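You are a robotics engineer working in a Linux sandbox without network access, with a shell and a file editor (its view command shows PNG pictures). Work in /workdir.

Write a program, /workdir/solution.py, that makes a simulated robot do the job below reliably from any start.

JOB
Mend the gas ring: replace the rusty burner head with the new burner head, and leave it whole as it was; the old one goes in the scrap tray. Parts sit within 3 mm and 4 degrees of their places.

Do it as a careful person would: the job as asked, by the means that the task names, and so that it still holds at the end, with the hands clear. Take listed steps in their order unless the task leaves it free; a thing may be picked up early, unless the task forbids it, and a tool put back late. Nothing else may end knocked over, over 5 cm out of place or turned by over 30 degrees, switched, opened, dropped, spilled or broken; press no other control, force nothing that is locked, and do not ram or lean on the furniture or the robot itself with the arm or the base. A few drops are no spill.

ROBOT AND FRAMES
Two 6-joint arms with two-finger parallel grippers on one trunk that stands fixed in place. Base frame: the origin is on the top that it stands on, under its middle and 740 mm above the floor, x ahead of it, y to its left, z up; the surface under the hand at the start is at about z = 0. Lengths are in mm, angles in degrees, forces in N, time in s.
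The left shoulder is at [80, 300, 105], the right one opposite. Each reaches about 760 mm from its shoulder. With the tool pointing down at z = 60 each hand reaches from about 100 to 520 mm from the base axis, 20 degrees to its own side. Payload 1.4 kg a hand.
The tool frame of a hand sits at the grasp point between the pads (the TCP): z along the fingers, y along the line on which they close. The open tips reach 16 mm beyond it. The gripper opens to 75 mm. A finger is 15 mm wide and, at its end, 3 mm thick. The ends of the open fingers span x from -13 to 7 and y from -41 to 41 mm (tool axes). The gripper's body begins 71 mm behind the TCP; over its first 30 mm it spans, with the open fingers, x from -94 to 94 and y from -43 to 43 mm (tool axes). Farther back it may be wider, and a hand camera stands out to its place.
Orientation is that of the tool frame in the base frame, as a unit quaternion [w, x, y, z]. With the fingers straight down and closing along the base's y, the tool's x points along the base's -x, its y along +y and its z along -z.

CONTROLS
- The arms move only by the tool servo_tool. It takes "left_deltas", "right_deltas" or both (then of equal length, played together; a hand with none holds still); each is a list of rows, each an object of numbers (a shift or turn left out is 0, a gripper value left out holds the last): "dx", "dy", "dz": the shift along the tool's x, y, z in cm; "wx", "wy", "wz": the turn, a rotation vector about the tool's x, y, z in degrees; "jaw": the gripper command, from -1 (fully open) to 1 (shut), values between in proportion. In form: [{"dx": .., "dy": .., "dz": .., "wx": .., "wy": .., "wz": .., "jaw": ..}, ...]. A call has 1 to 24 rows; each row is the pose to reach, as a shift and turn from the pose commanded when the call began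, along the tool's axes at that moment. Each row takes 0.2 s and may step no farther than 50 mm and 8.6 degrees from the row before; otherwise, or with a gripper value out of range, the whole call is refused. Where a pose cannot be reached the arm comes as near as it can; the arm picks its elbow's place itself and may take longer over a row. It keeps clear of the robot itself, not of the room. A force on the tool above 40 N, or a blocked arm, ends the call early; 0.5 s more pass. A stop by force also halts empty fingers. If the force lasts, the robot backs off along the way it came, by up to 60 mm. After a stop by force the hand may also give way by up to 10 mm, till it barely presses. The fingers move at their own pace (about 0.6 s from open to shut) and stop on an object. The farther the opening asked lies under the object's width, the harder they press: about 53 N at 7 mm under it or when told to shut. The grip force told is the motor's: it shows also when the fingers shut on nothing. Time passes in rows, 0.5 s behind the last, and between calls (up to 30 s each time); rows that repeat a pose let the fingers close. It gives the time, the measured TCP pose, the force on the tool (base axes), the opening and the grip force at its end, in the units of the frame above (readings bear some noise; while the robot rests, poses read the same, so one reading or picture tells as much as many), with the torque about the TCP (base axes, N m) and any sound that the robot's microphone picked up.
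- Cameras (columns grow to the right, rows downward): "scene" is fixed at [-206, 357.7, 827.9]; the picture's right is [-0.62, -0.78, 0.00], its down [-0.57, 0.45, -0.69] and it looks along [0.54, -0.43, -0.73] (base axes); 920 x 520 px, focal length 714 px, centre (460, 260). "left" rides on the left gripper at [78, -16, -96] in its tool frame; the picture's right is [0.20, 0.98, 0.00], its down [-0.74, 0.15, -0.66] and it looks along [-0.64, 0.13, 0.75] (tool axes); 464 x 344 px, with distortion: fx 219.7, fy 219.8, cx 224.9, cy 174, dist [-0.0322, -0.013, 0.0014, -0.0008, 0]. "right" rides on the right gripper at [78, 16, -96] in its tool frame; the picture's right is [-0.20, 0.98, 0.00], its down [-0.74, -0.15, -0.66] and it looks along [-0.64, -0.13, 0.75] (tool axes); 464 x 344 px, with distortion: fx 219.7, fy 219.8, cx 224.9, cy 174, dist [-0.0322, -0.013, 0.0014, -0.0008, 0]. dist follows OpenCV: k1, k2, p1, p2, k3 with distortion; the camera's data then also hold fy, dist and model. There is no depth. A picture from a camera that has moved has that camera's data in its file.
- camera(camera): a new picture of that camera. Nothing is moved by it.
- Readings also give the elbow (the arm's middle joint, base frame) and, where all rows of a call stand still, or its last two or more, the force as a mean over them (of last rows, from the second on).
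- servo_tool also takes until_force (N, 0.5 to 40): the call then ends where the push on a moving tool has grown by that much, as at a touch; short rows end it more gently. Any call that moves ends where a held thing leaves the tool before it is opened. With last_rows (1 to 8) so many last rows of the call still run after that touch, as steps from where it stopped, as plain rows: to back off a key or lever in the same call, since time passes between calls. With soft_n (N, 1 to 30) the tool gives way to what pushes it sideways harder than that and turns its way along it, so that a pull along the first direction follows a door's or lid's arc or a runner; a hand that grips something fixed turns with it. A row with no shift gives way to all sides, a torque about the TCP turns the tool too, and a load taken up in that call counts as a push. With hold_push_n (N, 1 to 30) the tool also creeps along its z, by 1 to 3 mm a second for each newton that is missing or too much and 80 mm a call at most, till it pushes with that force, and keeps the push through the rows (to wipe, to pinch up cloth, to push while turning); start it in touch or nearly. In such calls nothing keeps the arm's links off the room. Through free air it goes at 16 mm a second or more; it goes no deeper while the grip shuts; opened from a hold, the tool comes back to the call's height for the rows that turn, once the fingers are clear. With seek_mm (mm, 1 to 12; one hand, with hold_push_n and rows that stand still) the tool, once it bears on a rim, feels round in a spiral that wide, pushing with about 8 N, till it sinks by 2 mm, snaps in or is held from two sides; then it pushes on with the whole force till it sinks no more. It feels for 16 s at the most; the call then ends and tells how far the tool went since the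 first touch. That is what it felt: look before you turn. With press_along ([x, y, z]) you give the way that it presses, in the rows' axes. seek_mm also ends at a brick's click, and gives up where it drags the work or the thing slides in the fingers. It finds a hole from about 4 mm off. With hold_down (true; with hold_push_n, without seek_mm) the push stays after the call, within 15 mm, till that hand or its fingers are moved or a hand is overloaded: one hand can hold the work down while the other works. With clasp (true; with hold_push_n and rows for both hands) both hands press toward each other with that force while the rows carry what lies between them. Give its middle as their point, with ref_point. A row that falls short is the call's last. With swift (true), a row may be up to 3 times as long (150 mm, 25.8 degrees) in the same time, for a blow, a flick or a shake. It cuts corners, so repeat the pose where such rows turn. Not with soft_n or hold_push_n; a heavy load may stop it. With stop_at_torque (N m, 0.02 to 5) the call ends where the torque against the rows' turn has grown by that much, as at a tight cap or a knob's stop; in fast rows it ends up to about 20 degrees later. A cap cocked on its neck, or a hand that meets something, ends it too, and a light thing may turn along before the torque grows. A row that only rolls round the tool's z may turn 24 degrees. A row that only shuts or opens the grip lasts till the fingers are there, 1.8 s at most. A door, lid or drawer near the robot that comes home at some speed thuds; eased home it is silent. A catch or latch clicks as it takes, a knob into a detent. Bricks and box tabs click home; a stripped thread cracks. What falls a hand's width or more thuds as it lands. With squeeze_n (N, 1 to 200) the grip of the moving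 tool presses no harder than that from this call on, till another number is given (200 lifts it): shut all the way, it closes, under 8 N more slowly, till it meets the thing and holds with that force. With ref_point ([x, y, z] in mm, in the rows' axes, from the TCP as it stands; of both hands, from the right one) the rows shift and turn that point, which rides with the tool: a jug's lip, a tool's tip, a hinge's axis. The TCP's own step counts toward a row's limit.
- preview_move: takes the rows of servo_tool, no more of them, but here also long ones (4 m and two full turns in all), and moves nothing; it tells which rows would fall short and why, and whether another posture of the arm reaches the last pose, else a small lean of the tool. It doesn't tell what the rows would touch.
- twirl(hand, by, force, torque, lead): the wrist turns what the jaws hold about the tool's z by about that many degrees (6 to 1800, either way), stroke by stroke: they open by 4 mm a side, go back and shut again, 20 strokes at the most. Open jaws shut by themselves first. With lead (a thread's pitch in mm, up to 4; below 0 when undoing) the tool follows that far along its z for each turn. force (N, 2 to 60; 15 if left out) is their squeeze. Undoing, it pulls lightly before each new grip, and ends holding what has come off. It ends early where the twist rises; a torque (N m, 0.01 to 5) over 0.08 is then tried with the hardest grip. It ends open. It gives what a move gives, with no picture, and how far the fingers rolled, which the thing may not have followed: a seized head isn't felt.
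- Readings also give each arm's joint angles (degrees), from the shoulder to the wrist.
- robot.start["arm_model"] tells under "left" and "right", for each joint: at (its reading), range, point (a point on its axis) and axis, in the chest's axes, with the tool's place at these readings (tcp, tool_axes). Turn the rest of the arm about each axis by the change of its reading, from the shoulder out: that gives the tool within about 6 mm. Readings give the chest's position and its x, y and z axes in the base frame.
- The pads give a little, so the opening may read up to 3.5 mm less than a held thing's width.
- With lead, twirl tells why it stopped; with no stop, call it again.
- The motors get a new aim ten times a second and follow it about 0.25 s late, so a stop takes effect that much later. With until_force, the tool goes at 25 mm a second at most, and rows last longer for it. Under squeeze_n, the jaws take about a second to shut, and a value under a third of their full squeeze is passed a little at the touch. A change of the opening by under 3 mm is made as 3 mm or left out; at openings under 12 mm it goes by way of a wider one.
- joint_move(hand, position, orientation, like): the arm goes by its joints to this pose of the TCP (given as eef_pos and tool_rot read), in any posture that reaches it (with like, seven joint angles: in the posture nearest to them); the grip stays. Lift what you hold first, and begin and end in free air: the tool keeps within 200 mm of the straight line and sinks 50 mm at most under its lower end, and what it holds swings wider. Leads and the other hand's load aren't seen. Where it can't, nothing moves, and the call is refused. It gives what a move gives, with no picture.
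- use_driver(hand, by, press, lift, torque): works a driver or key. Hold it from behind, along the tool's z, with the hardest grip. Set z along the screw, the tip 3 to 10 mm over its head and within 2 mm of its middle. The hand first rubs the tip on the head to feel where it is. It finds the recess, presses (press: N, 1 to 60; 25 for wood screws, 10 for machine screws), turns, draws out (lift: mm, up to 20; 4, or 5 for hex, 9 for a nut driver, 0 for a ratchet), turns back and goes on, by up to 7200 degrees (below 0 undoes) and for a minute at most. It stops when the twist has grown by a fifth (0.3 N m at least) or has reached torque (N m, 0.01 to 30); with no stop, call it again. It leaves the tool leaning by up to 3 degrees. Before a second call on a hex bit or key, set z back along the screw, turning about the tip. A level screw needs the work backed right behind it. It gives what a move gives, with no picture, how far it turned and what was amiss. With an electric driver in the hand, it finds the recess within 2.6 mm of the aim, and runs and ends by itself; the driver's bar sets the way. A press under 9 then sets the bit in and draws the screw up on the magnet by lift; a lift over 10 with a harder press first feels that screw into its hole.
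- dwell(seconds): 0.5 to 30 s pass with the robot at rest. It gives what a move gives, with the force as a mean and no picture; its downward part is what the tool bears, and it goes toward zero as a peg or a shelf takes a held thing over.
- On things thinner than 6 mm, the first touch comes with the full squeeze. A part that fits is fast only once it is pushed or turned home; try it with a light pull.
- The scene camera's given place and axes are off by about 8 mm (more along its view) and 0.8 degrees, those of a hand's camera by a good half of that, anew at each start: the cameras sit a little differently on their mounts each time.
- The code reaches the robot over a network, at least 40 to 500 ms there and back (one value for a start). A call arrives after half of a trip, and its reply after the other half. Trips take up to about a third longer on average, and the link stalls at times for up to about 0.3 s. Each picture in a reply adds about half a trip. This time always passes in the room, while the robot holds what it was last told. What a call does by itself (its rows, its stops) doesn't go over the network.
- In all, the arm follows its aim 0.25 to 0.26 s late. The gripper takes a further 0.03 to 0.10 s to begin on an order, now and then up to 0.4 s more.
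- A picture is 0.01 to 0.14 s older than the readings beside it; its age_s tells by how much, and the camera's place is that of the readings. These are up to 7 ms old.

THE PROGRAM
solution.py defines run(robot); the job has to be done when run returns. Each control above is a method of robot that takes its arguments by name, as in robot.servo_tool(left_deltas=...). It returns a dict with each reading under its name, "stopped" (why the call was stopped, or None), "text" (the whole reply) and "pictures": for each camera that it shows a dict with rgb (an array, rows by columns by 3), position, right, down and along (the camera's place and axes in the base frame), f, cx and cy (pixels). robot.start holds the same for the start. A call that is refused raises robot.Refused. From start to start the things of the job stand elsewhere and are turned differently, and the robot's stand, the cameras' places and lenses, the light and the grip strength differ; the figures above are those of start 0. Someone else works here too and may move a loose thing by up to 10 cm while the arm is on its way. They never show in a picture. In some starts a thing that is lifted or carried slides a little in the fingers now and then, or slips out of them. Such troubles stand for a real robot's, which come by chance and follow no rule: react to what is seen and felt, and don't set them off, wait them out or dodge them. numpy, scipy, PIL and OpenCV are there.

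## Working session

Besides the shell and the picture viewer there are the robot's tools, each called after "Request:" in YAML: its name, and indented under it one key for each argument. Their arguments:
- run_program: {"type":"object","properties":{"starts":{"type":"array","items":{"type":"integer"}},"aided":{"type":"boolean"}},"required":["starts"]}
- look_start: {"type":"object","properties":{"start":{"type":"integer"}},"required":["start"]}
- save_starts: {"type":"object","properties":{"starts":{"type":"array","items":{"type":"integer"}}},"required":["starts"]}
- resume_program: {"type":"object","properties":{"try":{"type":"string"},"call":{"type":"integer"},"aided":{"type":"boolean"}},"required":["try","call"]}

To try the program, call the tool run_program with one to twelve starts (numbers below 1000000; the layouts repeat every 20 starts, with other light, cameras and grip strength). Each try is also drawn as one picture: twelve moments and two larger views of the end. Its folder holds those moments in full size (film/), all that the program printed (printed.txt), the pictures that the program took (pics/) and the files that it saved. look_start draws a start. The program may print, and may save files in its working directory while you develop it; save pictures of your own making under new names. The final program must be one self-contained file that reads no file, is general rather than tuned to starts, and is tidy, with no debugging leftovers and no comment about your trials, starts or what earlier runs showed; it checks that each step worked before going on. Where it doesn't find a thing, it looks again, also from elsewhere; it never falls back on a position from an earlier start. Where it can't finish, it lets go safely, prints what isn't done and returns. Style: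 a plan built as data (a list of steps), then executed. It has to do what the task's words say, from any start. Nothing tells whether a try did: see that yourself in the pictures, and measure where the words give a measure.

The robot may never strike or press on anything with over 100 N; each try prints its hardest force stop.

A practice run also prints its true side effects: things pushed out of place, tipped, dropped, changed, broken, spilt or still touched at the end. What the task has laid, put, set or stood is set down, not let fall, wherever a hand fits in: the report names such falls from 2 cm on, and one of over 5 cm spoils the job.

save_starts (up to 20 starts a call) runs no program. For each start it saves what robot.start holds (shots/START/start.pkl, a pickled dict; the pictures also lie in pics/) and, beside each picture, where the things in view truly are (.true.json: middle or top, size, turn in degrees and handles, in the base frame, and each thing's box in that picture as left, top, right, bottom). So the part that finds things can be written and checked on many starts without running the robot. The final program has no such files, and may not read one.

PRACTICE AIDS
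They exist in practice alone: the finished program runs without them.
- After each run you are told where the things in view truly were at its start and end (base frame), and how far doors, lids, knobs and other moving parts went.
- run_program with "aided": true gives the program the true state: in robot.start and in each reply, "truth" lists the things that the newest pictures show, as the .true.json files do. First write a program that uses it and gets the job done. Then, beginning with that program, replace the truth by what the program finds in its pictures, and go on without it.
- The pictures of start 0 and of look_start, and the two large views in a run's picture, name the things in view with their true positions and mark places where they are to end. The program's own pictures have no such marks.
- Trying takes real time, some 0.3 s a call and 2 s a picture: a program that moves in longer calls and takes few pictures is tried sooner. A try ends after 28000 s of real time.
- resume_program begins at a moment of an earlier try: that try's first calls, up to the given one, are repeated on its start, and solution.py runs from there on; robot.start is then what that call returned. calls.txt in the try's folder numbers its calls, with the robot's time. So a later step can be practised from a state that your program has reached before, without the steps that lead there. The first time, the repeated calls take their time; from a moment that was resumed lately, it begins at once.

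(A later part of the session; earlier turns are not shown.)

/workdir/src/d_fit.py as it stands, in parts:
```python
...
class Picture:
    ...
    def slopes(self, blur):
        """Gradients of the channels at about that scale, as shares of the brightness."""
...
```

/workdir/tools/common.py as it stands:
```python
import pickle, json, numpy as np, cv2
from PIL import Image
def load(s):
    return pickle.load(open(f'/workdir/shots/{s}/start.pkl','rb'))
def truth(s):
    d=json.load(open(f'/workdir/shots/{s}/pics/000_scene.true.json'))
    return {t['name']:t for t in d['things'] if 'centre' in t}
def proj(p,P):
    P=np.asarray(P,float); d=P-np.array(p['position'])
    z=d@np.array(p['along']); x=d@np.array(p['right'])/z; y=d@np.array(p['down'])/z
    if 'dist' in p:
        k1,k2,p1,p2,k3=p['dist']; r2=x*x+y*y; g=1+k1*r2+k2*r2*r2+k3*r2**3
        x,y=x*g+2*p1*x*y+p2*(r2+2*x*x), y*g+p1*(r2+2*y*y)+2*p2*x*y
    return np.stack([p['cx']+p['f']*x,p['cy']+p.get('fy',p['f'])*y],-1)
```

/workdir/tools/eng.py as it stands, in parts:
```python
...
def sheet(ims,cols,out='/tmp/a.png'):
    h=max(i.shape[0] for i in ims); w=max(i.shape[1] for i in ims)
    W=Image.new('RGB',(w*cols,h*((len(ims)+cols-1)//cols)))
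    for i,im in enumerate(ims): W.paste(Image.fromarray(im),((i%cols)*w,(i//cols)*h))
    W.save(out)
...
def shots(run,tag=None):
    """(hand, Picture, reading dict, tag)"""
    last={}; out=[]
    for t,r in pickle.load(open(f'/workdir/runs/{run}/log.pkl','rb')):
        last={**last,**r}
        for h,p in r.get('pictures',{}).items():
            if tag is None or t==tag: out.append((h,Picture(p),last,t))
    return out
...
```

```bash
cd /workdir; cat src/d_fit.py src/e_arm.py
```

```text
# ---------------------------------------------------------------- fitting shapes to pictures

class Picture:
    """A camera's picture with its lens model and its colour channels."""

    def __init__(self, data):
        self.rgb = np.asarray(data["rgb"], np.float32)
        self.size = np.array(self.rgb.shape[1::-1])
        self.focal = np.array([data["f"], data.get("fy", data["f"])])
        self.centre = np.array([data["cx"], data["cy"]]) - 0.5
        self.lens = np.array(data.get("dist", np.zeros(5)), float)
        axes = np.column_stack([data["right"], data["down"], data["along"]])
        self.told = frame(data["position"], Rotation.from_matrix(axes).as_matrix())
        self.channels = self.rgb @ CHANNELS.T
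        self.channels[..., 1:] = cv2.GaussianBlur(self.channels[..., 1:], (0, 0), 0.6)
        self._slopes = {}

    def project(self, points):
        depth = np.maximum(points[..., 2], 1.0)
        x, y = points[..., 0] / depth, points[..., 1] / depth
        k1, k2, p1, p2, k3 = self.lens
        r2 = np.minimum(x * x + y * y, 2.5)
        gain = 1 + r2 * (k1 + r2 * (k2 + r2 * k3))
        bent = [x * gain + 2 * p1 * x * y + p2 * (r2 + 2 * x * x), y * gain + 2 * p2 * x * y + p1 * (r2 + 2 * y * y)]
        return np.stack(bent, -1) * self.focal + self.centre

    def rays(self, pixels):
        pixels = np.asarray(pixels, float)
        rays = np.concatenate([(pixels - self.centre) / self.focal, np.ones_like(pixels[..., :1])], -1)
        for _ in range(5):
            rays[..., :2] += (pixels - self.project(rays)) / self.focal
        return unit(rays)

    def contains(self, pixels, margin=0):
        return np.all((pixels >= margin) & (pixels <= self.size - 1 - margin), -1)

    def sample(self, image, pixels):
        pixels = pixels.astype(np.float32)
        return cv2.remap(image, pixels[..., 0], pixels[..., 1], cv2.INTER_LINEAR, borderMode=cv2.BORDER_REPLICATE)

    def slopes(self, blur):
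        """Gradients of the channels at about that scale, as shares of the brightness."""
        blur = 1.3 * 1.5 ** max(0, round(np.log(blur / 1.3) / np.log(1.5)))
        if blur not in self._slopes:
            soft = cv2.GaussianBlur(self.channels, (0, 0), blur)
            self._slopes[blur] = blur * np.stack(np.gradient(soft, axis=(1, 0)), -1) / (soft[..., :1, None] + 25)
        return self._slopes[blur]


def hidden_by(others, points):
    """Which points lie behind any of the (shape, pose) pairs; all in the camera's frame."""
    hidden = np.zeros(len(points), bool)
    for shape, pose in others:
        back = inverse(pose)
        hidden |= shape.blocks_rays(apply(back, points), unit(-points) @ back[:3, :3].T, np.linalg.norm(points, axis=1))
    return hidden


def visible_edges(picture, shape, pose, others=()):
    """The edge samples that show; poses are in the camera's frame."""
    edges, eye = shape.edges, inverse(pose)[:3, 3]
    facing = np.sum(edges["faces"] * unit(eye - edges["point"])[:, None], 2)
    seen = apply(pose, edges["point"])
    shown = np.where(edges["outline"], facing.prod(1) < 0, facing.min(1) > 0.2)
    edges = edges[shown & (seen[:, 2] > 20) & picture.contains(picture.project(seen), 3)]
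    starts = edges["point"] + 0.6 * unit(edges["faces"].sum(1))
    hidden = hidden_by([(shape, pose), *others], apply(pose, starts))
    dark = (edges["channel"] == BRIGHTNESS) & (edges["sign"] > 0)
    if dark.any() and shape.blocks:
        hidden[dark] |= shape.blocks_rays(starts[dark], unit(starts[dark] - eye), 1e3, only_dark=True)
    return edges[~hidden]


def edge_pixels(picture, edges, pose):
    """Where edge samples lie in the picture, and their outward normals there."""
    pixels, ahead, outside = (picture.project(apply(pose, edges["point"] + 0.2 * way))
                              for way in (0, edges["tangent"], edges["faces"].sum(1)))
    normals = unit(ahead - pixels)[:, ::-1] * [1, -1]
    return pixels, normals * np.where(np.sum(normals * (outside - pixels), 1) < 0, -1, 1)[:, None]


def find_steps(picture, edges, pixels, normals, window):
    """Offset (px, along the normal) of the best colour step near each sample, and how clear it is (0 to 1)."""
    offsets = np.arange(-window - 1.5, window + 1.6, 0.5)
    lines = pixels[:, None] + offsets[:, None] * normals[:, None]
    across = (normals[:, ::-1] * [1, -1])[:, None]
    profiles = sum(picture.sample(picture.channels, lines + side * across) for side in (-1, 0, 1)) / 3
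    rows, sign = np.arange(len(edges)), edges["sign"][:, None]
    values = profiles[rows, :, edges["channel"]]
    slope = (values[:, 4:] + values[:, 3:-1] - values[:, 1:-3] - values[:, :-4]) / 2
    slope = np.where(sign == 0, np.abs(slope), slope * sign)
    contrast = (slope / (profiles[:, 2:-2, 0] + 25))[:, 1:-1]
    before, here, after = slope[:, :-2], slope[:, 1:-1], slope[:, 2:]
    offsets = offsets[3:-3]
    merit = np.sqrt(contrast.clip(0, 0.5)) * np.exp(-0.5 * (offsets / (0.8 * window)) ** 2)
    merit *= (here >= before) & (here > after)
    best = merit.argmax(1)
    a, b, c = before[rows, best], here[rows, best], after[rows, best]
    fine = 0.25 * (c - a) / np.maximum(2 * b - a - c, 1e-3)
    clear = np.clip((contrast[rows, best] - 0.035) / 0.09, 0, 1) * (merit[rows, best] > 0)
    return offsets[best] + fine.clip(-0.3, 0.3), clear


@dataclass
class Fit:
    pose: np.ndarray     # of the thing, in the camera's frame
    score: float         # share of the expected edge that is there
    count: int           # number of edge samples in view
    weight: np.ndarray   # information matrix of the pose, in the thing's axes

    def merit(self):
        return self.score * self.count ** 0.3


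def refine(picture, shape, pose, spread, others=(), windows=(5, 4, 3, 2, 2, 1.5), prior=None):
    """Fit a shape's pose; spread is how far (mm, degrees, in its axes) it may lie from the prior."""
    prior = pose if prior is None else prior
    stiffness = np.diag(1 / np.asarray(spread, float) ** 2)
    probes = [nudge(0.01 * axis) for axis in np.eye(6)]
    for number, window in enumerate(windows):
        if number % 3 == 0:
            edges = visible_edges(picture, shape, pose, others)
            if len(edges) < 12:
                return Fit(pose, 0.0, len(edges), np.zeros((6, 6)))
        pixels, normals = edge_pixels(picture, edges, pose)
        offsets, clear = find_steps(picture, edges, pixels, normals, window)
        slopes = np.column_stack([
            np.sum((picture.project(apply(pose @ probe, edges["point"])) - pixels) * normals, 1) / 0.01
            for probe in probes])
        astray, step = nudge_of(inverse(prior) @ pose), np.zeros(6)
        for scale in (0.6, 0.4, 0.3, 0.3):
            weights = clear / (1 + ((offsets - slopes @ step) / (scale * window)) ** 2) ** 2
            weight = slopes.T @ (slopes * weights[:, None])
            step = np.linalg.solve(weight + stiffness, slopes.T @ (weights * offsets) - stiffness @ astray)
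        pose = pose @ nudge(step)
    agree = clear * np.exp(-0.5 * ((offsets - slopes @ step) / 0.7) ** 2)
    return Fit(pose, float(agree.mean()), len(edges), weight)


def scan(picture, shape, pose, reach, step, others=()):
    """Shift a shape in its own plane by up to reach; returns the best two (merit, pose)."""
    edges = visible_edges(picture, shape, pose, others)
    if len(edges) < 20:
        return []
    share, edges = len(edges) ** 0.3, edges[::len(edges) // 130 + 1]
    pixel = np.linalg.norm(apply(pose, edges["point"].mean(0))) / picture.focal[0]
    step = max(step, 1.2 * pixel)
    span = np.arange(-(reach // step), reach // step + 1) * step
    shifts = grid(span, span)
    pixels = np.round(picture.project(apply(pose, edges["point"][:, None] + shifts))).astype(int)
    column, row = np.moveaxis(pixels.clip(0, picture.size - 1), 2, 0)
    slopes = picture.slopes(0.6 * step / pixel)[row, column, edges["channel"][:, None]]
    slope, sign = np.sum(slopes * edge_pixels(picture, edges, pose)[1][:, None], -1), edges["sign"][:, None]
    slope = np.where(sign == 0, 0.5 * np.abs(slope), slope * sign)
    merit = (slope.clip(-0.03, 0.07) * picture.contains(pixels)).mean(0) * share
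    best = merit.argmax()
    second = np.where(np.abs(shifts - shifts[best]).max(1) > 3 * step, merit, -1).argmax()
    return [(merit[i], pose @ frame(shifts[i])) for i in (best, second)]


def hunt(picture, shape, poses, reach, spread, others=(), keep=3):
    """Best fit of a shape that lies within reach (mm, in its own plane) of one of these poses."""
    step = np.clip(np.abs(shape.edges["point"][:, :2]).max() / 14, 1, 4.5)
    found = sorted((hit for pose in poses for hit in scan(picture, shape, pose, reach, step, others)),
                   key=lambda hit: -hit[0])
    fits = [refine(picture, shape, pose, spread, others) for _, pose in found[:keep]]
    if not fits:
        return Fit(np.eye(4), 0.0, 0, np.zeros((6, 6)))
    return refine(picture, shape, max(fits, key=Fit.merit).pose, spread, others, (3, 2, 1.5, 1.5))


def seek(picture, camera, shape, period, places, reach, spread, others=(), yaws=None):
    """Best fit of a shape that stands within reach of one of these places, however it is turned."""
    eye = inverse(camera)
    yaws = np.arange(0, min(period, 90) or 1, 22.5) if yaws is None else yaws
    fit = hunt(picture, shape, [eye @ upright(place, yaw) for place in places for yaw in yaws], reach, spread, others, 8)
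    if period and fit.count:
        turned = [fit.pose @ upright(0, yaw) for yaw in np.arange(0, period, 6)]
        fit = hunt(picture, shape, turned, 10, spread, others)
    return fit

# ---------------------------------------------------------------- the arms

class Failure(Exception):
    """A step did not work."""


def hand_down(yaw, lean=0.0, roll=0.0):
    """Fingers down, facing that way and leaning forward by lean."""
    return Rotation.from_euler("ZYX", [yaw, -lean, roll], degrees=True).as_matrix() @ np.diag([-1.0, 1.0, -1.0])


class Arm:
    """One arm. Its poses are true ones: the readings, corrected by what its camera has seen."""

    def __init__(self, robot, side, readings):
        self.robot, self.side, self.readings = robot, side, readings
        model = robot.start["arm_model"][side]
        chest = np.array(robot.start["chest position"])
        self.used = np.linalg.norm(model["axis"], axis=1) > 0.5
        self.zero, self.limits = np.array(model["at"])[self.used], np.array(model["range"])[self.used]
        self.pivots = np.array(model["point"])[self.used] + chest
        self.axes = unit(np.array(model["axis"])[self.used])
        self.tool = frame(model["tcp"] + chest, Rotation.from_matrix(np.transpose(model["tool_axes"])).as_matrix())
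        self.base = self.pivots[0] * [1, 1, 0]
        # Six joint offsets, then a nudge of the tool; and their covariance.
        self.error = np.zeros(12)
        self.doubt = np.diag(np.square([1.5, 1.0, 1.0, 2.0, 2.0, 2.0, 2.5, 2.5, 2.5, 1.0, 1.0, 1.0]))
        self.mount = inverse(self.told_pose()) @ Picture(robot.start["pictures"][side]).told
        self.load, self.held = None, None    # the part in the fingers, and its pose in the tool's frame

    # -- readings

    def read(self, name):
        return self.readings[f"{self.side}_{name}"]

    def joints(self):
        return np.array(self.read("joint angles"))[self.used]

    def told_pose(self):
        return frame(self.read("eef_pos"), Rotation.from_quat(np.roll(self.read("tool_rot"), -1)).as_matrix())

    def pose(self, error=None):
        error = self.error if error is None else error
        return self._bent(self.told_pose(), self.joints(), error[:6]) @ nudge(error[6:])

    def bearing(self, point):
        return heading(np.asarray(point)[:2] - self.base[:2])

    # -- kinematics

    def _chain(self, joints):
        """The tool's pose at these joint angles, and its rates (mm and degrees per degree)."""
        link, pivots, axes = np.eye(4), [], []
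        for pivot, axis, spin in zip(self.pivots, self.axes, turn(self.axes * (joints - self.zero)[:, None])):
            pivots.append(apply(link, pivot))
            axes.append(link[:3, :3] @ axis)
            link = link @ frame(pivot - spin @ pivot, spin)
        pose = link @ self.tool
        return pose, np.hstack([np.radians(np.cross(axes, pose[:3, 3] - pivots)), axes]).T

    def _bent(self, pose, joints, offsets):
        change = self._chain(joints)[1] @ offsets
        return frame(pose[:3, 3] + change[:3], turn(change[3:]) @ pose[:3, :3])

    def _solve(self, goal):
        """Joint angles that give a pose, limits aside; None if it is out of reach."""
        joints, scale = self.zero.copy(), np.array([1, 1, 1, 3, 3, 3])
        for _ in range(40):
            pose, rates = self._chain(joints)
            miss = scale * np.r_[goal[:3, 3] - pose[:3, 3], turn_of(goal[:3, :3] @ pose[:3, :3].T)]
            if np.linalg.norm(miss) < 0.3:
                return joints
            rates = rates * scale[:, None]
            step = np.linalg.solve(rates.T @ rates + 0.02 * np.eye(6), rates.T @ miss)
            joints += step * min(1, 25 / np.abs(step).max())
        return None

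    def _to_told(self, goal):
        goal = goal @ inverse(nudge(self.error[6:]))
        joints = self._solve(goal)
        return self._bent(goal, self.joints() if joints is None else joints, -self.error[:6])

    def slack(self, goal):
        """Degrees that the tightest joint has left at a pose; below zero it cannot be reached."""
        joints = self._solve(self._to_told(goal))
        if joints is None:
            return -90.0
        return float(np.minimum(joints - self.limits[:, 0], self.limits[:, 1] - joints).min())

    def within_reach(self, goal):
        """A pose, leant forward as far as is needed to reach it."""
        aside = toward(self.bearing(goal[:3, 3]) - 90)
        for lean in range(0, 31, 5):
            leant = frame(goal[:3, 3], turn(aside * lean) @ goal[:3, :3])
            if self.slack(leant) > 1:
                return leant
        return goal

    # -- motion

    def _servo(self, rows):
        reply = self.robot.servo_tool(**{f"{self.side}_deltas": rows})
        self.readings.update(reply)
        return reply["stopped"]

    def move(self, *goals, pace=26.0):
        """Go through poses in straight lines, pace mm a row."""
        path = [self.told_pose()]
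        for goal in map(self._to_told, goals):
            start = path[-1]
            whole = nudge_of(inverse(start) @ goal)
            count = int(max(np.linalg.norm(whole[:3]) / pace, np.linalg.norm(whole[3:]) / 6)) + 1
            path += [start @ nudge(whole * (i + 1) / count) for i in range(count)]
        origin, path = path[0], path[1:]
        while path:
            steps = [nudge_of(inverse(origin) @ pose) / [10, 10, 10, 1, 1, 1] for pose in path[:24]]
            stopped = self._servo([dict(zip(("dx", "dy", "dz", "wx", "wy", "wz"), map(float, s))) for s in steps])
            if stopped:
                raise Failure(f"the {self.side} arm was stopped: {stopped}")
            origin, path = path[:24][-1], path[24:]

    def settle(self, goal, within=0.6, tries=4):
        """Creep onto a pose against the joints' friction; returns the distance left."""
        for attempt in range(tries + 1):
            miss = nudge_of(inverse(self.pose()) @ goal)
            left = max(np.linalg.norm(miss[:3]), np.linalg.norm(miss[3:]))
            if left <= within or attempt == tries:
                return left
            self.move(goal, pace=8)

    def jaws(self, gap):
        """Ask for an opening; returns the one reached."""
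        self._servo([{"jaw": float(np.clip(1 - gap / 37.6, -1, 1))}] * 2)
        return self.read("finger_gap")

    # -- sight

    def snap(self):
        return Picture(self.robot.camera(camera=self.side)["pictures"][self.side])

    def camera(self):
        return self.pose() @ self.mount

    def hand_in_view(self):
        return make_hand(self.read("finger_gap")), inverse(self.mount)

    def calibrate(self, picture):
        """Find how the camera sits on the hand from the fingers in its picture."""
        fingers = make_fingers(self.read("finger_gap"))
        fit = hunt(picture, fingers, [inverse(self.mount)], 14, [4, 4, 4, 0.3, 0.3, 0.3])
        if fit.score > 0.7:
            self.mount = inverse(fit.pose)
        return fit.score > 0.7

    def learn(self, fit, height):
        """Correct the arm by the fit of a thing that stands upright at a known height; returns its pose."""
        self.doubt[6:, 6:] += np.diag(np.square([0.6, 0.6, 0.6, 0.2, 0.2, 0.2]))
        seen = self.camera() @ fit.pose
        start = np.r_[self.error, seen[:2, 3], heading(seen[:3, 0])]

        def standing(state):
            return upright([*state[12:14], height], state[14])

        def miss(state):
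            return nudge_of(inverse(self.pose(state[:12]) @ self.mount @ fit.pose) @ standing(state))

        floor = np.diag(np.square([0.1, 0.1, 0.2, 0.1, 0.1, 0.1]))
        trust = np.linalg.inv(9 * np.linalg.inv(fit.weight + 1e-4 * np.eye(6)) + floor)
        prior = 1e-4 * np.eye(15)
        prior[:12, :12] = np.linalg.inv(self.doubt)
        rates = np.column_stack([(miss(start + 0.01 * axis) - miss(start)) / 0.01 for axis in np.eye(15)])
        covariance = np.linalg.inv(prior + rates.T @ trust @ rates)
        state = start
        for _ in range(2):
            state = state - covariance @ (rates.T @ trust @ miss(state) + prior @ (state - start))
        self.error, self.doubt = state[:12], covariance[:12, :12]
        return standing(state)
```

```bash
cd /workdir; cat src/f_bench.py src/g_plan.py
```

```text
# ---------------------------------------------------------------- what stands where

PAD = np.array([1.0, 0.0, 12.0])    # where the fingertips bear, in the tool's frame
TRAY_FLOOR = 4.0
SIDE = 565.0                        # hands and parts stay this near to the robot's middle plane


@dataclass(eq=False)
class Thing:
    name: str
    shape: Shape
    boxes: list                # its bulk, as rounded boxes: (y of the middle, half x, half y, rounding, top)
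    period: float = 0.0        # the turn after which it looks the same; 0 if it is round
    pose: np.ndarray = None
    doubt: float = 0.0         # how far off that pose may be


class Part(Thing):
    """A part of the burner, and how it is held."""

    def __init__(self, name, shape, radius, height, seat, entry, tips, width, opening, sites=((0, 0, 0),), period=0):
        super().__init__(name, shape, [(0, radius, radius, radius, height)], period)
        self.radius, self.height = radius, height
        self.seat = frame(UP * seat)                # its pose on the gas ring
        self.entry = entry                          # how far it sinks over what locates it there
        self.tips = tips                            # height of the fingertips on it
        self.width, self.opening = width, opening   # of the fingers, shut on it and clear of it
        self.sites = sites                          # where the fingers take it: (x, y, the way they face)
        self.hull = np.vstack([circle(radius, 24, z) for z in (0, height)])

    def grip(self, site, lean):
        """The tool's pose in the part's frame."""
        height = self.tips + 4 * np.cos(np.radians(lean)) + 5 * np.sin(np.radians(lean))
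        return frame([*site[:2], height], hand_down(site[2], lean)) @ frame(-PAD)


def hand_points(gap):
    """Points on the underside of the hand, in the tool's frame."""
    points = [grid(np.linspace(-94, 10, 6), np.linspace(-62, 62, 6), -69), grid([64, 96], [-30, 0, 30], -80)]
    for side in (-1, 1):
        tip, knee, root = finger_sections(gap, side)
        points += [*np.linspace(tip, knee, 3), *np.linspace(knee, root, 6)[1:]]
    return np.vstack(points)


class Bench:
    """The things of the job, as far as they have been seen."""

    def __init__(self, bases):
        self.stove = Thing("gas ring", make_stove(), [(0, 122, 112, 6, 62), (0, 100, 136, 0, 46),
                                                      (0, 80, 80, 80, 70), (0, 12, 12, 12, 78)], 180)
        self.tray = Thing("scrap tray", make_tray(), [(0, 66, 66, 10, 32)], 90)
        self.leaflet = Thing("leaflet", make_leaflet(), [(97 + 10 * i, 212, 97 - 10 * i, 0, min(36 * (i + 1), 265))
                                                         for i in range(8)], 360)
        heads = [Part(name, make_head(look), 36, 33, seat=62, entry=16, tips=25.2, width=46.4, opening=62)
                 for name, look in (("rusty burner head", RUST), ("new burner head", BLUISH))]
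        ring = Part("flame ring", make_ring(), 40, 15, seat=86, entry=9, tips=9.3, width=15.1, opening=28,
                    sites=((0, 32.4, 0), (0, -32.4, 0)))
        cap = Part("burner cap", make_cap(), 19, 22, seat=88, entry=7, tips=13.5, width=36.5, opening=50)
        support = Part("pan support", make_support(), 95, 62, seat=62, entry=8, tips=44, width=4.6, opening=26,
                       sites=((-29, -29, 45),), period=90)
        self.stack = [heads[0], ring, cap, support]    # the parts that sit on the gas ring, from below
        self.things = {thing.name: thing for thing in (self.stove, self.tray, self.leaflet, heads[1], *self.stack)}
        self.fixtures = [Thing("arm's foot", None, [(0, 58, 58, 58, 300)], pose=frame(base)) for base in bases]
        self.fixtures += [Thing("mast", None, [(0, r, r, r, top) for r, top in ((50, 50), (42, 78), (30, 130))], pose=frame()),
                          Thing("sides", None, [(y, 1e3, 100, 0, 1e3) for y in (-SIDE - 100, SIDE + 100)], pose=frame())]
        self.barred = []                               # places on the table that turned out not to be bare

    def shape_of(self, thing):
        if thing is not self.stove:
            return thing.shape
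        return joined([(thing.shape, 0)] + [(part.shape, part.seat[2, 3]) for part in self.stack])

    def members(self, thing):
        return [thing, *self.stack] if thing is self.stove else [thing]

    def note(self, thing, pose, doubt=0.0):
        if thing.period and thing.pose is not None:
            change = heading(pose[:3, 0]) - heading(thing.pose[:3, 0])
            pose = pose @ upright(0, wrap(change, thing.period) - change)
        for member in self.members(thing):
            member.pose, member.doubt = pose if member is thing else pose @ member.seat, doubt

    def shift_doubtful(self, shift):
        """Take the offset of the scene camera out of what only that camera has seen."""
        for thing in self.standing():
            if thing.doubt:
                self.note(thing, shifted(thing.pose, shift), 20)

    def bar(self, pose, radius):
        self.barred.append(Thing("unknown", None, [(0, radius, radius, radius, 0)], pose=pose))

    def target(self, part, place):
        """The pose that a part is to have on the gas ring or in the tray."""
        return place.pose @ (part.seat if place is self.stove else frame(UP * TRAY_FLOOR))

    def standing(self, skip=()):
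        return [thing for thing in self.things.values() if thing.pose is not None and thing not in skip]

    @staticmethod
    def distances(things, points):
        """For each box of these things: the horizontal distance of the points from it, and its top."""
        spans, tops = [np.full(len(points), 1e3)], [0.0]
        for thing in things:
            flat = apply(inverse(upright(thing.pose[:3, 3], heading(thing.pose[:3, 0]))), points)[:, :2]
            for y, half_x, half_y, rounding, top in thing.boxes:
                beyond = np.abs(flat - [0, y]) - [half_x - rounding, half_y - rounding]
                spans.append(np.linalg.norm(beyond.clip(0), axis=1) - rounding - thing.doubt)
                tops.append(thing.pose[2, 3] + top + half_x * np.sin(np.radians(tilt_of(thing.pose))))
        return np.array(spans), np.array(tops)[:, None]

    def clearance(self, points, skip):
        spans, tops = self.distances(self.standing(skip) + self.fixtures, points)
        return float(np.maximum(spans, points[:, 2] - tops).min())

    def lift(self, points, skip, margin=15.0):
        """How far points have to rise to pass over everything."""
        spans, tops = self.distances(self.standing(skip), points)
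        spans[0] = 0
        return float(np.where(spans < margin + 5, tops + margin - points[:, 2], 0).max().clip(0))

    def room(self, points, skip):
        """How far points on the table are from the nearest thing."""
        return self.distances(self.standing(skip) + self.fixtures + self.barred, points)[0].min(0)


# ---------------------------------------------------------------- choosing arms, grips and places

LEANS = (0, 8, 16, 24)
YAWS = (0, 20, -20, 40, -40, 60, -60, 80, -80)


@dataclass
class Leg:
    """One carry by one arm."""
    cost: float
    arm: Arm = None
    grip: np.ndarray = None      # the tool's pose in the part's frame
    source: np.ndarray = None    # the part's pose, turned about its axis to suit the grip
    place: Thing = None          # where it goes; None for the table
    target: np.ndarray = None


def cheapest(legs):
    return min(legs, key=lambda leg: leg.cost, default=Leg(np.inf))


class Planner:
    def __init__(self, bench, arms):
        self.bench, self.arms = bench, arms

    def turn_for(self, arm, part, grip, pose, place, fixed=False):
        """Turn a part's pose about its axis so that the hand has room and reach; returns (cost, pose)."""
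        ahead = wrap(arm.bearing(pose[:3, 3]) - heading(-(pose @ grip)[:3, 0]))
        turns = [0, 90, -90, 180] if fixed and part.period else ahead + np.array(YAWS)
        skip, hand = [part, *self.bench.members(place)], hand_points(part.opening)
        options = []
        for angle in turns:
            turned, askew = pose @ upright(0, angle), abs(wrap(angle - ahead))
            clearance = self.bench.clearance(apply(turned @ grip, hand), skip)
            if clearance > 3 and askew < 85:
                changed = 0.4 * bool(fixed and part.period and angle)
                options.append((max(0, 25 - clearance) / 6 + askew / 60 + changed, turned))
        best = np.inf, None
        for cost, turned in sorted(options, key=lambda option: option[0])[:4]:
            if cost < best[0]:
                points = np.vstack([apply(turned @ grip, hand), apply(turned, part.hull)])
                rise = max(35, self.bench.lift(points, [part]))
                slack = min(arm.slack(shifted(turned @ grip, UP * height)) for height in (0, rise))
                cost += max(0, 12 - slack) / 6 if slack > 2 else np.inf
                best = min(best, (cost, turned), key=lambda option: option[0])
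        return best

    def takes(self, arm, part, pose, place):
        """The ways in which an arm can take a part from a pose, as legs that lead nowhere yet."""
        legs = []
        for site in part.sites:
            for lean in LEANS:
                grip = part.grip(site, lean)
                cost, source = self.turn_for(arm, part, grip, pose, place, fixed=True)
                legs.append(Leg(cost + ((lean - 7) / 11) ** 2, arm, grip, source))
        return sorted((leg for leg in legs if leg.cost < np.inf), key=lambda leg: leg.cost)

    def lead(self, takes, part, place, pose):
        """The best of these takes for setting the part down at a pose."""
        best = Leg(np.inf)
        for take in takes:
            if take.cost < best.cost:
                cost, target = self.turn_for(take.arm, part, take.grip, pose, place, fixed=place is not None)
                best = cheapest([best, Leg(take.cost + cost, take.arm, take.grip, take.source, place, target)])
        return best

    def spots(self, part, users):
        """Free places on the table for these arms, the best first, each with its cost."""
        points = grid(np.arange(100, 560, 12), np.arange(-SIDE, SIDE, 12))
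        room = self.bench.room(points, [part]) - part.radius
        cost = np.where(room > 18, (50 - room).clip(0) / 16, np.inf)
        cost += np.linalg.norm(points - part.pose[:3, 3], axis=1) / 250 + (np.abs(points[:, 1]) + 110 - SIDE).clip(0) / 30
        for arm in self.arms:
            reach = np.linalg.norm(points - arm.base, axis=1)
            if arm in users:
                cost += np.where((reach > 170) & (reach < 530), ((reach - 320) / 130) ** 2, np.inf)
            else:
                cost += (600 - reach).clip(0) / 70
        while cost.min() < np.inf:
            best = cost.argmin()
            yield cost[best], frame(points[best])
            cost[np.linalg.norm(points - points[best], axis=1) < 30] = np.inf

    def to_table(self, takes, part, place=None):
        """A leg to a free place; with a place to go on to, one where the other arm can take over."""
        best = Leg(np.inf)
        if not takes:
            return best
        users = [arm for arm in self.arms if place or arm is takes[0].arm]
        for cost, spot in islice(self.spots(part, users), 30):
            if cost + takes[0].cost + 1 > best.cost:
                break
            leg = self.lead(takes, part, None, spot)
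            for arm in users:
                if arm is not takes[0].arm and leg.cost + cost < best.cost:
                    cost += self.lead(self.takes(arm, part, spot, None), part, place, self.bench.target(part, place)).cost
            leg.cost += cost
            best = cheapest([best, leg])
        return best

    def next_leg(self, part, place, arms):
        """The first carry, by one of these arms, that brings a part to a place (None: the table)."""
        start = self.bench.stove if part in self.bench.stack else None
        takes = [self.takes(arm, part, part.pose, start) for arm in arms]
        leg = Leg(np.inf)
        if place:
            leg = cheapest(self.lead(ways, part, place, self.bench.target(part, place)) for ways in takes)
        if leg.cost > 5:
            leg = cheapest([leg] + [self.to_table(ways, part, place) for ways in takes])
        if leg.cost == np.inf:
            raise Failure(f"no hand has the room and reach to move the {part.name}")
        return leg
```

```bash
cd /workdir; cat src/h_job.py exp/dbg.py tools/eng.py tools/mk.sh
```

```text
# ---------------------------------------------------------------- doing the job

FOUND = 0.5    # score of a fit from which a thing counts as seen


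class Job:
    def __init__(self, robot):
        self.robot, self.readings = robot, dict(robot.start)
        self.arms = [Arm(robot, side, self.readings) for side in ("left", "right")]
        self.bench = Bench([arm.base for arm in self.arms])
        self.planner = Planner(self.bench, self.arms)

    # -- getting about

    def bulk(self, arm):
        """Points round the hand and its load, in the tool's frame."""
        points = hand_points(arm.read("finger_gap"))
        return np.vstack([points, apply(arm.held, arm.load.hull)]) if arm.load else points

    def go(self, arm, goal):
        """Take the hand over everything to a pose, or to as near above it as is safe."""
        start, bulk = arm.pose(), self.bulk(arm)
        first, last = (turn(-UP * arm.bearing(pose[:3, 3])) @ pose[:3, :3] for pose in (start, goal))
        swing = turn_of(first.T @ last)
        inner = min(240, apart(start[:3, 3], arm.base), apart(goal[:3, 3], arm.base))
        path = []
        for share in np.linspace(0, 1, int(max(apart(start[:3, 3], goal[:3, 3]) / 18, np.linalg.norm(swing) / 5)) + 2):
            point = start[:3, 3] + share * (goal[:3, 3] - start[:3, 3])
            bearing = arm.bearing(point)
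            point += toward(bearing) * max(0, inner - apart(point, arm.base))
            path.append(frame([*point[:2], 0], turn(UP * bearing) @ first @ turn(swing * share)))
        heights = np.array([self.bench.lift(apply(pose, bulk), [arm.load]) for pose in path])
        heights = np.maximum(heights, np.maximum(np.r_[heights[1:], 0], np.r_[0, heights[:-1]]))
        heights[0], heights[-1] = max(heights[0], min(start[2, 3], heights.max())), max(heights[-1], goal[2, 3])
        heights = np.minimum(np.maximum.accumulate(heights), np.maximum.accumulate(heights[::-1])[::-1])
        steps = np.arange(len(path))
        heights = (heights - 14 * np.abs(steps[:, None] - steps)).max(1)
        path = [arm.within_reach(shifted(pose, UP * height)) for pose, height in zip(path, heights)]
        for _ in range(3):
            if arm.pose()[2, 3] < path[0][2, 3] - 5:
                arm.move(path[0], pace=12)
        arm.move(*path[1:])

    def rest(self, arm, angle=20, reach=250):
        """Take a hand up and out of the way."""
        bearing = angle * np.sign(arm.base[1])
        goal = frame(arm.base + reach * toward(bearing) + 185 * UP, hand_down(bearing, 16))
        if apart(arm.pose()[:3, 3], goal[:3, 3]) > 30:
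            self.go(arm, goal)

    # -- seeing

    def survey(self, things):
        """Find things anywhere on the table, with the arms in one posture after another."""
        scores = dict.fromkeys(things, 0.3)
        for posture in (None, (20, 250), (-25, 260), (-50, 230), (0, 330)):
            for arm in self.arms if posture else ():
                self.rest(arm, *posture)
            for arm in (None, *self.arms) if posture else (None,):
                picture = arm.snap() if arm else Picture(self.robot.camera(camera="scene")["pictures"]["scene"])
                for thing in things:
                    if scores[thing] < FOUND:
                        scores[thing] = self.find_anywhere(thing, picture, arm, scores[thing])
                if min(scores.values()) >= FOUND:
                    return
        for thing in things:
            if scores[thing] <= 0.3:
                raise Failure(f"the {thing.name} was not found")

    def find_anywhere(self, thing, picture, arm, to_beat):
        camera, others = (arm.camera(), [arm.hand_in_view()]) if arm else (picture.told, [])
        shape, board = self.bench.shape_of(thing), thing is self.bench.leaflet
        places = grid(np.arange(400, 701, 120) if board else np.arange(110, 601, 120), np.arange(-480, 481, 120))
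        fit = seek(picture, camera, shape, thing.period, places, 60, [10, 10, 4, 1.5, 1.5, 6 if thing.period else 0.01],
                   others, np.arange(-114, -65, 6) if board else None)
        if fit.score <= to_beat or fit.count < 0.4 * len(shape.edges) * (0.25 if thing.period != 180 else 0.5):
            return to_beat
        pose = camera @ fit.pose
        self.bench.note(thing, upright([*pose[:2, 3], 0], heading(pose[:3, 0])), 45)
        return fit.score

    def in_the_way(self, arm, skip):
        """What may hide things from a hand's camera, as (shape, pose) in its frame."""
        eye = inverse(arm.camera())
        others = [(thing.shape, eye @ thing.pose) for thing in self.bench.standing([arm.load, *skip])
                  if apart(thing.pose[:3, 3], arm.pose()[:3, 3]) < 260]
        if arm.load:
            others.append((arm.load.shape, inverse(arm.mount) @ arm.held))
        return others + [arm.hand_in_view()]

    def recognise(self, arm, picture, thing):
        """Look for a standing thing round its last place, and correct the arm by it."""
        shape, others = self.bench.shape_of(thing), self.in_the_way(arm, self.bench.members(thing))
        spread, height = [10, 10, 6, 2.5, 2.5, 5 if thing.period else 0.01], thing.pose[2, 3]
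        fit = hunt(picture, shape, [inverse(arm.camera()) @ thing.pose], 16, spread, others)
        if thing.doubt or fit.score < FOUND:
            span = np.arange(-100, 101, 50)
            fit = seek(picture, arm.camera(), shape, thing.period, thing.pose[:3, 3] + grid(span, span), 26, spread, others)
        if fit.score < FOUND or fit.count < 45:
            return False
        self.bench.note(thing, arm.learn(fit, height))
        return True

    def measure_load(self, arm, picture):
        """See how the part sits in the fingers now."""
        part = arm.load
        if abs(arm.read("finger_gap") - part.width) > 5:
            raise Failure(f"the {part.name} has left the fingers")
        spread = [3, 3, 2, 3, 3, 2 if part.period else 0.01]
        fit = hunt(picture, part.shape, [inverse(arm.mount) @ arm.held], 9, spread, [arm.hand_in_view()])
        if fit.score > 0.4:
            arm.held = arm.mount @ fit.pose

    def look_at(self, arm, thing):
        """Find a thing from where the hand is, else from farther off, else anywhere; returns how far it was off."""
        before, doubt, start = thing.pose, thing.doubt, arm.pose()
        ahead, aside = toward(arm.bearing(start[:3, 3])), toward(arm.bearing(start[:3, 3]) + 90)
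        for shift in (None, 50 * UP - 30 * ahead, 70 * UP - 90 * ahead + 60 * aside, 70 * UP - 90 * ahead - 60 * aside):
            if shift is not None:
                self.go(arm, shifted(start, shift))
            picture = arm.snap()
            if arm.load:
                self.measure_load(arm, picture)
            if self.recognise(arm, picture, thing):
                shift = thing.pose[:3, 3] - before[:3, 3]
                if doubt > 30 and thing is self.bench.stove:
                    self.bench.shift_doubtful(shift)
                return float(np.linalg.norm(shift))
        self.survey([thing])
        raise Failure(f"the {thing.name} was not where it had been")

    def is_bare(self, arm, picture, target, radius):
        """Whether the table shows no edges round a place."""
        span = np.arange(-radius, radius + 1, 2.0)
        points = grid(span, span)
        points = apply(inverse(arm.camera()), points[np.linalg.norm(points, axis=1) < radius] + target[:3, 3])
        pixels = np.round(picture.project(points)).astype(int)
        covered = np.zeros(picture.size[::-1], np.uint8)
        corners = grid(*(np.arange(0, n, 3) for n in picture.size))[:, :2].astype(int)
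        hidden = corners[hidden_by(self.in_the_way(arm, []), 400 * picture.rays(corners))]
        covered[hidden[:, 1], hidden[:, 0]] = 1
        covered = cv2.dilate(covered, np.ones((19, 19), np.uint8))
        column, row = pixels[picture.contains(pixels)].T
        slopes = np.linalg.norm(picture.slopes(2)[row, column], axis=2).max(1)[covered[row, column] == 0]
        return np.sum(slopes > 0.07) < 12

    # -- handling

    def pick(self, part, place):
        """Take a part on its way to a place; returns the leg that is begun."""
        leg = self.planner.next_leg(part, place, self.arms)
        arm, seen_as = leg.arm, self.bench.stove if part in self.bench.stack else part
        for other in self.arms:
            if other is not arm:
                self.rest(other)
        arm.jaws(max(part.opening, 50))
        self.go(arm, shifted(leg.source @ leg.grip, UP * 40))
        self.look_at(arm, seen_as)
        leg = self.planner.next_leg(part, place, [arm])
        grip = inverse(part.pose) @ leg.source @ leg.grip
        arm.jaws(part.opening)
        for _ in range(4):
            hover = shifted(part.pose @ grip, UP * (part.height - part.tips + 8))
            if apart(hover[:3, 3], arm.pose()[:3, 3]) > 12:
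                self.go(arm, hover)
            arm.settle(hover, 1.5)
            if self.look_at(arm, seen_as) < 4:
                break
        else:
            raise Failure(f"the {part.name} is not seen to stay in one place")
        goal = part.pose @ grip
        arm.move(goal, pace=4)
        if arm.settle(goal, 1.0, 3) > 3:
            raise Failure(f"the fingers did not get down to the {part.name}")
        if abs(arm.jaws(0) - part.width) > 3:
            raise Failure(f"the fingers did not shut on the {part.name}")
        turned = part.pose @ grip @ inverse(leg.grip)
        if part in self.bench.stack:
            self.bench.stack.remove(part)
            part.seat = inverse(self.bench.stove.pose) @ turned
        arm.load, arm.held = part, inverse(leg.grip)
        arm.move(shifted(arm.pose(), UP * (part.entry + 10)), pace=6)
        self.measure_load(arm, arm.snap())
        return leg

    def aim(self, arm, leg):
        """Bring the part just above its target; returns the pose at which it will stand there."""
        part, place = arm.load, leg.place
        rise = UP * (part.entry + 8 if place is self.bench.stove else 14)
        self.go(arm, shifted(leg.target @ inverse(arm.held), UP * 35))
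        if place is None:
            picture = arm.snap()
            self.measure_load(arm, picture)
            if not self.is_bare(arm, picture, leg.target, part.radius + 10):
                self.bench.bar(leg.target, part.radius)
                raise Failure(f"the place for the {part.name} is not bare")
            arm.settle(shifted(leg.target @ inverse(arm.held), rise), 2)
            return leg.target
        turned = inverse(self.bench.target(part, place)) @ leg.target
        for _ in range(6):
            self.look_at(arm, place)
            target = self.bench.target(part, place) @ turned
            hover = shifted(target @ inverse(arm.held), rise)
            miss = nudge_of(inverse(shifted(target, rise)) @ arm.pose() @ arm.held)
            if np.abs(miss / [1.2, 1.2, 4, 2.5, 2.5, 1.5 if part.period else 10]).max() < 1:
                return target
            if np.hypot(*miss[:2]) > 12:
                self.go(arm, hover)
            arm.settle(hover)
        raise Failure(f"the {part.name} could not be lined up")

    def lower(self, arm, target):
        """Ease the part down till it stands; returns how far above its target that is."""
        arm.move(shifted(target @ inverse(arm.held), -UP), pace=4)
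        for _ in range(4):
            before = arm.pose()
            arm.move(shifted(before, -2 * UP), pace=4)
            if before[2, 3] - arm.pose()[2, 3] < 0.7:
                break
        return (arm.pose() @ arm.held)[2, 3] - target[2, 3]

    def put(self, leg):
        arm, part = leg.arm, leg.arm.load
        target = self.aim(arm, leg)
        if self.lower(arm, target) > 3.5:
            arm.move(shifted(arm.pose(), UP * (part.entry + 8)), pace=6)
            raise Failure(f"the {part.name} did not go down to its place")
        arm.jaws(part.opening)
        arm.load = None
        self.bench.note(part, target)
        arm.move(shifted(arm.pose(), UP * (part.height - part.tips + 20)), pace=8)

    def check(self, arm, part, place):
        """See that a part stands where it was put."""
        arm.jaws(70)
        picture = arm.snap()
        expected = part.pose
        if place:
            if not self.recognise(arm, picture, place):
                raise Failure(f"the {place.name} is not seen")
            expected = self.bench.target(part, place)
        spread = [4, 4, 2, 3, 3, 4 if part.period else 0.01]
        others = self.in_the_way(arm, [part, place])
        fit = hunt(picture, part.shape, [inverse(arm.camera()) @ expected], 8, spread, others)
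        miss = nudge_of(inverse(expected) @ arm.camera() @ fit.pose)
        self.report(part, fit, miss)
        if place is self.bench.stove:
            self.bench.stack.append(part)

    def report(self, part, fit, miss):
        pass

    def bring(self, name, destination):
        part, place = self.bench.things[name], self.bench.things.get(destination)
        while True:
            leg = self.pick(part, place)
            self.put(leg)
            self.check(leg.arm, part, leg.place)
            if leg.place is place:
                return


PLAN = [
    ("pan support", "table"),
    ("burner cap", "table"),
    ("flame ring", "table"),
    ("rusty burner head", "scrap tray"),
    ("new burner head", "gas ring"),
    ("flame ring", "gas ring"),
    ("burner cap", "gas ring"),
    ("pan support", "gas ring"),
]


def run(robot):
    job = Job(robot)
    for arm in job.arms:
        arm.calibrate(Picture(robot.start["pictures"][arm.side]))
    job.survey([thing for thing in job.bench.things.values() if thing not in job.bench.stack])
    for step in PLAN:
        job.bring(*step)
    for arm in job.arms:
        job.rest(arm)


import pickle, traceback, time as _time
np.set_printoptions(precision=1,suppress=True,linewidth=220)
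LOG=[]; OUT=open('log.txt','w'); REC=[None]
def say(*a): print(f'[{REC[0].n} t{REC[0].clock:.0f}]',*a,file=OUT,flush=True)
class Rec:
    def __init__(s,r): s.r=r; s.start=r.start; s.Refused=r.Refused; s.truth=r.start.get('truth'); s.n=0; s.clock=0; LOG.append(('start',dict(r.start)))
    def __getattr__(s,k):
        def f(**kw):
            rep=getattr(s.r,k)(**kw); s.n+=1; s.truth=rep.get('truth',s.truth); s.clock=rep.get('clock',s.clock)
            extra=[x for x in rep if 'reach' in x or 'sound' in x or 'heard' in x]
            if rep.get('stopped') or extra: say('  !!',k,rep.get('stopped'),{x:rep[x] for x in extra})
            LOG.append((k,rep)); return rep
        return f
def _truth(name):
    t=[t for t in (REC[0].truth or []) if t['name']==name and 'centre' in t]
    return f"truth {t[0]['centre']} yaw {t[0]['yaw']} tilt {t[0]['tilt']} z {t[0]['foot_top_z']}" if t else ''
def _fmt(x):
    if isinstance(x,(Thing,)): return x.name
    if isinstance(x,Arm): return x.side
    if isinstance(x,Picture): return ''
    if isinstance(x,Leg): return f'Leg({x.cost:.1f} {x.arm.side} lean {180-tilt_of(x.grip):.0f} -> {x.place.name if x.place else x.target[:2,3]})'
    if isinstance(x,Fit): return f'Fit({x.score:.2f} n{x.count})'
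    if isinstance(x,np.ndarray) and x.shape==(4,4): return f'{x[:3,3]} yaw{heading(x[:3,0]):.1f} tilt{tilt_of(x):.1f}'
    if isinstance(x,(float,np.floating)): return f'{x:.2f}'
    if isinstance(x,list): return ','.join(map(_fmt,x))
    return str(x)
def _wrap(cls,name,after=None):
    if not hasattr(cls,name): return
    fn=getattr(cls,name)
    def g(self,*a,**k):
        try: r=fn(self,*a,**k)
        except Failure as e:
            if not getattr(e,'said',0): e.said=1; say('FAILURE in',name,e)
            raise
        say(name,*map(_fmt,a),'=>',_fmt(r),after(self,*a) if after else ''); return r
    setattr(cls,name,g)
LAST=[None]; _hunt=hunt
def hunt(picture,shape,poses,reach,spread,others=(),keep=3):
    f=_hunt(picture,shape,poses,reach,spread,others,keep); LAST[0]=f
    if REC[0]: FITS.append((len(LOG)-1,shape if len(FITS)<0 else None,f.pose,f.score,f.count))
    return f
FITS=[]
def _st(a): return f"at {a.pose()[:3,3]} F{a.read('force')} gap {a.read('finger_gap')}"
_wrap(Job,'find_anywhere',lambda s,t,*a:_fmt(t.pose) if t.pose is not None else '')
_wrap(Job,'recognise',lambda s,a,p,t:f'{_fmt(LAST[0])} {_fmt(t.pose)} resid {nudge_of(inverse(t.pose)@a.camera()@LAST[0].pose)} {_truth(t.name if t is not s.bench.stove else "gas ring")}')
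_wrap(Job,'measure_load',lambda s,a,p:f'{_fmt(LAST[0])} {_fmt(a.pose()@a.held)} held {nudge_of(a.held)[:3]} gap {a.read("finger_gap")} {_truth(a.load.name)}')
_wrap(Job,'lower',lambda s,a,t:_st(a)); _wrap(Job,'go',lambda s,a,g:_st(a)); _wrap(Job,'is_bare'); _wrap(Job,'pick'); _wrap(Job,'put'); _wrap(Job,'bring')
_wrap(Job,'report',lambda s,p,*a:_truth(p.name)); _wrap(Planner,'next_leg'); _wrap(Arm,'calibrate',lambda s,p:_fmt(LAST[0])); _wrap(Arm,'jaws',lambda s,g:_st(s)); _wrap(Arm,'settle')
for _n in ('check','recover','find_fallen','let_go','inspect','seated','turn_over'): _wrap(Job,_n)
_run=run
def run(robot):
    REC[0]=Rec(robot)
    try: _run(REC[0])
    except Exception:
        say(traceback.format_exc()); print(traceback.format_exc()[-400:])
    finally: pickle.dump(LOG,open('log.pkl','wb')); pickle.dump(FITS,open('fits.pkl','wb'))
import sys,glob,pickle,json
sys.path.insert(0,'/workdir/tools')
from PIL import Image
for _f in sorted(glob.glob('/workdir/src/*.py')): exec(compile(open(_f).read(),_f,'exec'))
from common import load,truth
def draw(pic,items,sc=2,gam=0.65,crop=None):
    im=cv2.resize((255*(pic.rgb/255.)**gam).astype(np.uint8),None,fx=sc,fy=sc,interpolation=cv2.INTER_CUBIC)
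    for shape,pose,others in items:
        e=visible_edges(pic,shape,pose,others)
        if not len(e): continue
        px,n=edge_pixels(pic,e,pose); o,c=find_steps(pic,e,px,n,1.5)
        for u,oo,cc in zip(px,o,c):
            col=(0,255,0) if cc>0.4 and abs(oo)<0.8 else (255,0,0)
            x,y=np.round((u+0.5)*sc-0.5).astype(int); im[max(y,0):y+1+(sc>2),max(x,0):x+1+(sc>1)]=col
    if crop is not None: im=im[crop[1]*sc:crop[3]*sc,crop[0]*sc:crop[2]*sc]
    return im
def sheet(ims,cols,out='/tmp/a.png'):
    h=max(i.shape[0] for i in ims); w=max(i.shape[1] for i in ims)
    W=Image.new('RGB',(w*cols,h*((len(ims)+cols-1)//cols)))
    for i,im in enumerate(ims): W.paste(Image.fromarray(im),((i%cols)*w,(i//cols)*h))
    W.save(out)
def toolpose(r,h):
    q=r[h+'_tool_rot']; return frame(r[h+'_eef_pos'],Rotation.from_quat([q[1],q[2],q[3],q[0]]).as_matrix())
def shots(run,tag=None):
    """(hand, Picture, reading dict, tag)"""
    last={}; out=[]
    for t,r in pickle.load(open(f'/workdir/runs/{run}/log.pkl','rb')):
        last={**last,**r}
        for h,p in r.get('pictures',{}).items():
            if tag is None or t==tag: out.append((h,Picture(p),last,t))
    return out
def bundle(build,dims,views,free,rounds=(5,4,3,2,2,1.5),dsig=3.0,verbose=True):
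    """views: list of dict(pic,key,pose[dict key->pose shared],args,others). build(dims,*args)->Shape."""
    dims=dict(dims); d0=dict(dims); poses={v['key']:v['pose'] for v in views}; keys=list(poses); spread={v['key']:np.array(v.get('spread',[30]*3+[10]*3),float) for v in views}; p0=dict(poses)
    for w in rounds:
        n=len(free)+6*len(keys); H=np.zeros((n,n)); g=np.zeros(n); cache={}; sc=[]
        for v in views:
            a=v.get('args',())
            if a not in cache: cache[a]=(build(dims,*a),[build({**dims,k:dims[k]+0.02},*a) for k in free])
            sh,alt=cache[a]; pic=v['pic']; pose=poses[v['key']]; pre=v.get('pre',np.eye(4))
            e=visible_edges(pic,sh,pre@pose,v.get('others',())); tab={x.tobytes():i for i,x in enumerate(sh.edges)}; idx=[tab[x.tobytes()] for x in e]
            px,nr=edge_pixels(pic,e,pre@pose); o,c=find_steps(pic,e,px,nr,w); wt=c/(1+(o/(0.5*w))**2)**2
            J=[np.sum((pic.project(apply(pre@pose,s.edges['point'][idx]))-px)*nr,1)/0.02 for s in alt]+[np.sum((pic.project(apply(pre@pose@nudge(0.01*x),e['point']))-px)*nr,1)/0.01 for x in np.eye(6)]
            J=np.array(J).T; k=len(free)+6*keys.index(v['key']); ii=np.r_[np.arange(len(free)),k+np.arange(6)].astype(int)
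            H[np.ix_(ii,ii)]+=J.T@(J*wt[:,None]); g[ii]+=J.T@(wt*o); sc.append((c*np.exp(-0.5*(o/0.7)**2)).mean())
        for i,k in enumerate(free): H[i,i]+=1/dsig**2; g[i]-=(dims[k]-d0[k])/dsig**2
        for j,k in enumerate(keys):
            ii=len(free)+6*j+np.arange(6); H[ii,ii]+=1/spread[k]**2; g[ii]-=nudge_of(inverse(p0[k])@poses[k])/spread[k]**2
        x=np.linalg.solve(H,g)
        for i,k in enumerate(free): dims[k]+=x[i]
        for j,k in enumerate(keys): poses[k]=poses[k]@nudge(x[len(free)+6*j:][:6])
    C=np.sqrt(np.diag(np.linalg.inv(H)))
    if verbose: print('score %.2f min %.2f'%(np.mean(sc),np.min(sc)),' '.join('%s=%.2f(%.2f)'%(k,dims[k],C[i]) for i,k in enumerate(free)))
    return dims,poses
#!/bin/bash
# mk.sh [extra files]: build solution.py
cd /workdir; cat src/[a-z]_*.py "$@" > solution.py; python -m py_compile solution.py
```

View /workdir/runs/007_start0/pics/052_left.png

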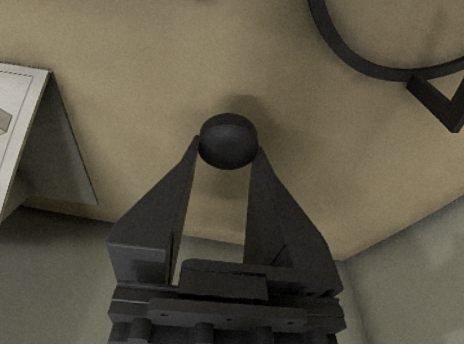

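```bash
cd /workdir; export OMP_NUM_THREADS=1 OPENBLAS_NUM_THREADS=1; tail -12 runs/007_start0/log.txt | cut -c1-260; ls runs; cat > /tmp/t1.py <<'E'
import sys; sys.path.insert(0,'/workdir/tools')
from eng import *
S=shots('007_start0'); h,pic,last,t=S[-1]
sl=np.linalg.norm(pic.slopes(2),axis=3)
print(sl.shape)
ims=[np.dstack([np.clip(sl[...,c]/0.14*255,0,255).astype(np.uint8)]*3) for c in range(4)]
for c,im in enumerate(ims): im[sl[...,c]>0.07]=(255,0,0)
sheet(ims,2)
E
python /tmp/t1.py
```

```text
  File "solution.py", line 1130, in bring
    self.put(leg)
    ~~~~~~~~^^^^^
  File "solution.py", line 1189, in g
    try: r=fn(self,*a,**k)
           ~~^^^^^^^^^^^^^
  File "solution.py", line 1097, in put
    target = self.aim(arm, leg)
  File "solution.py", line 1069, in aim
    raise Failure(f"the place for the {part.name} is not bare")
<run_path>.Failure: the place for the burner cap is not bare

002_start0
003_start1
003_start18
003_start8
004_start1
005_start1
006_start1
007_start0
007_start1
(344, 464, 4)
```

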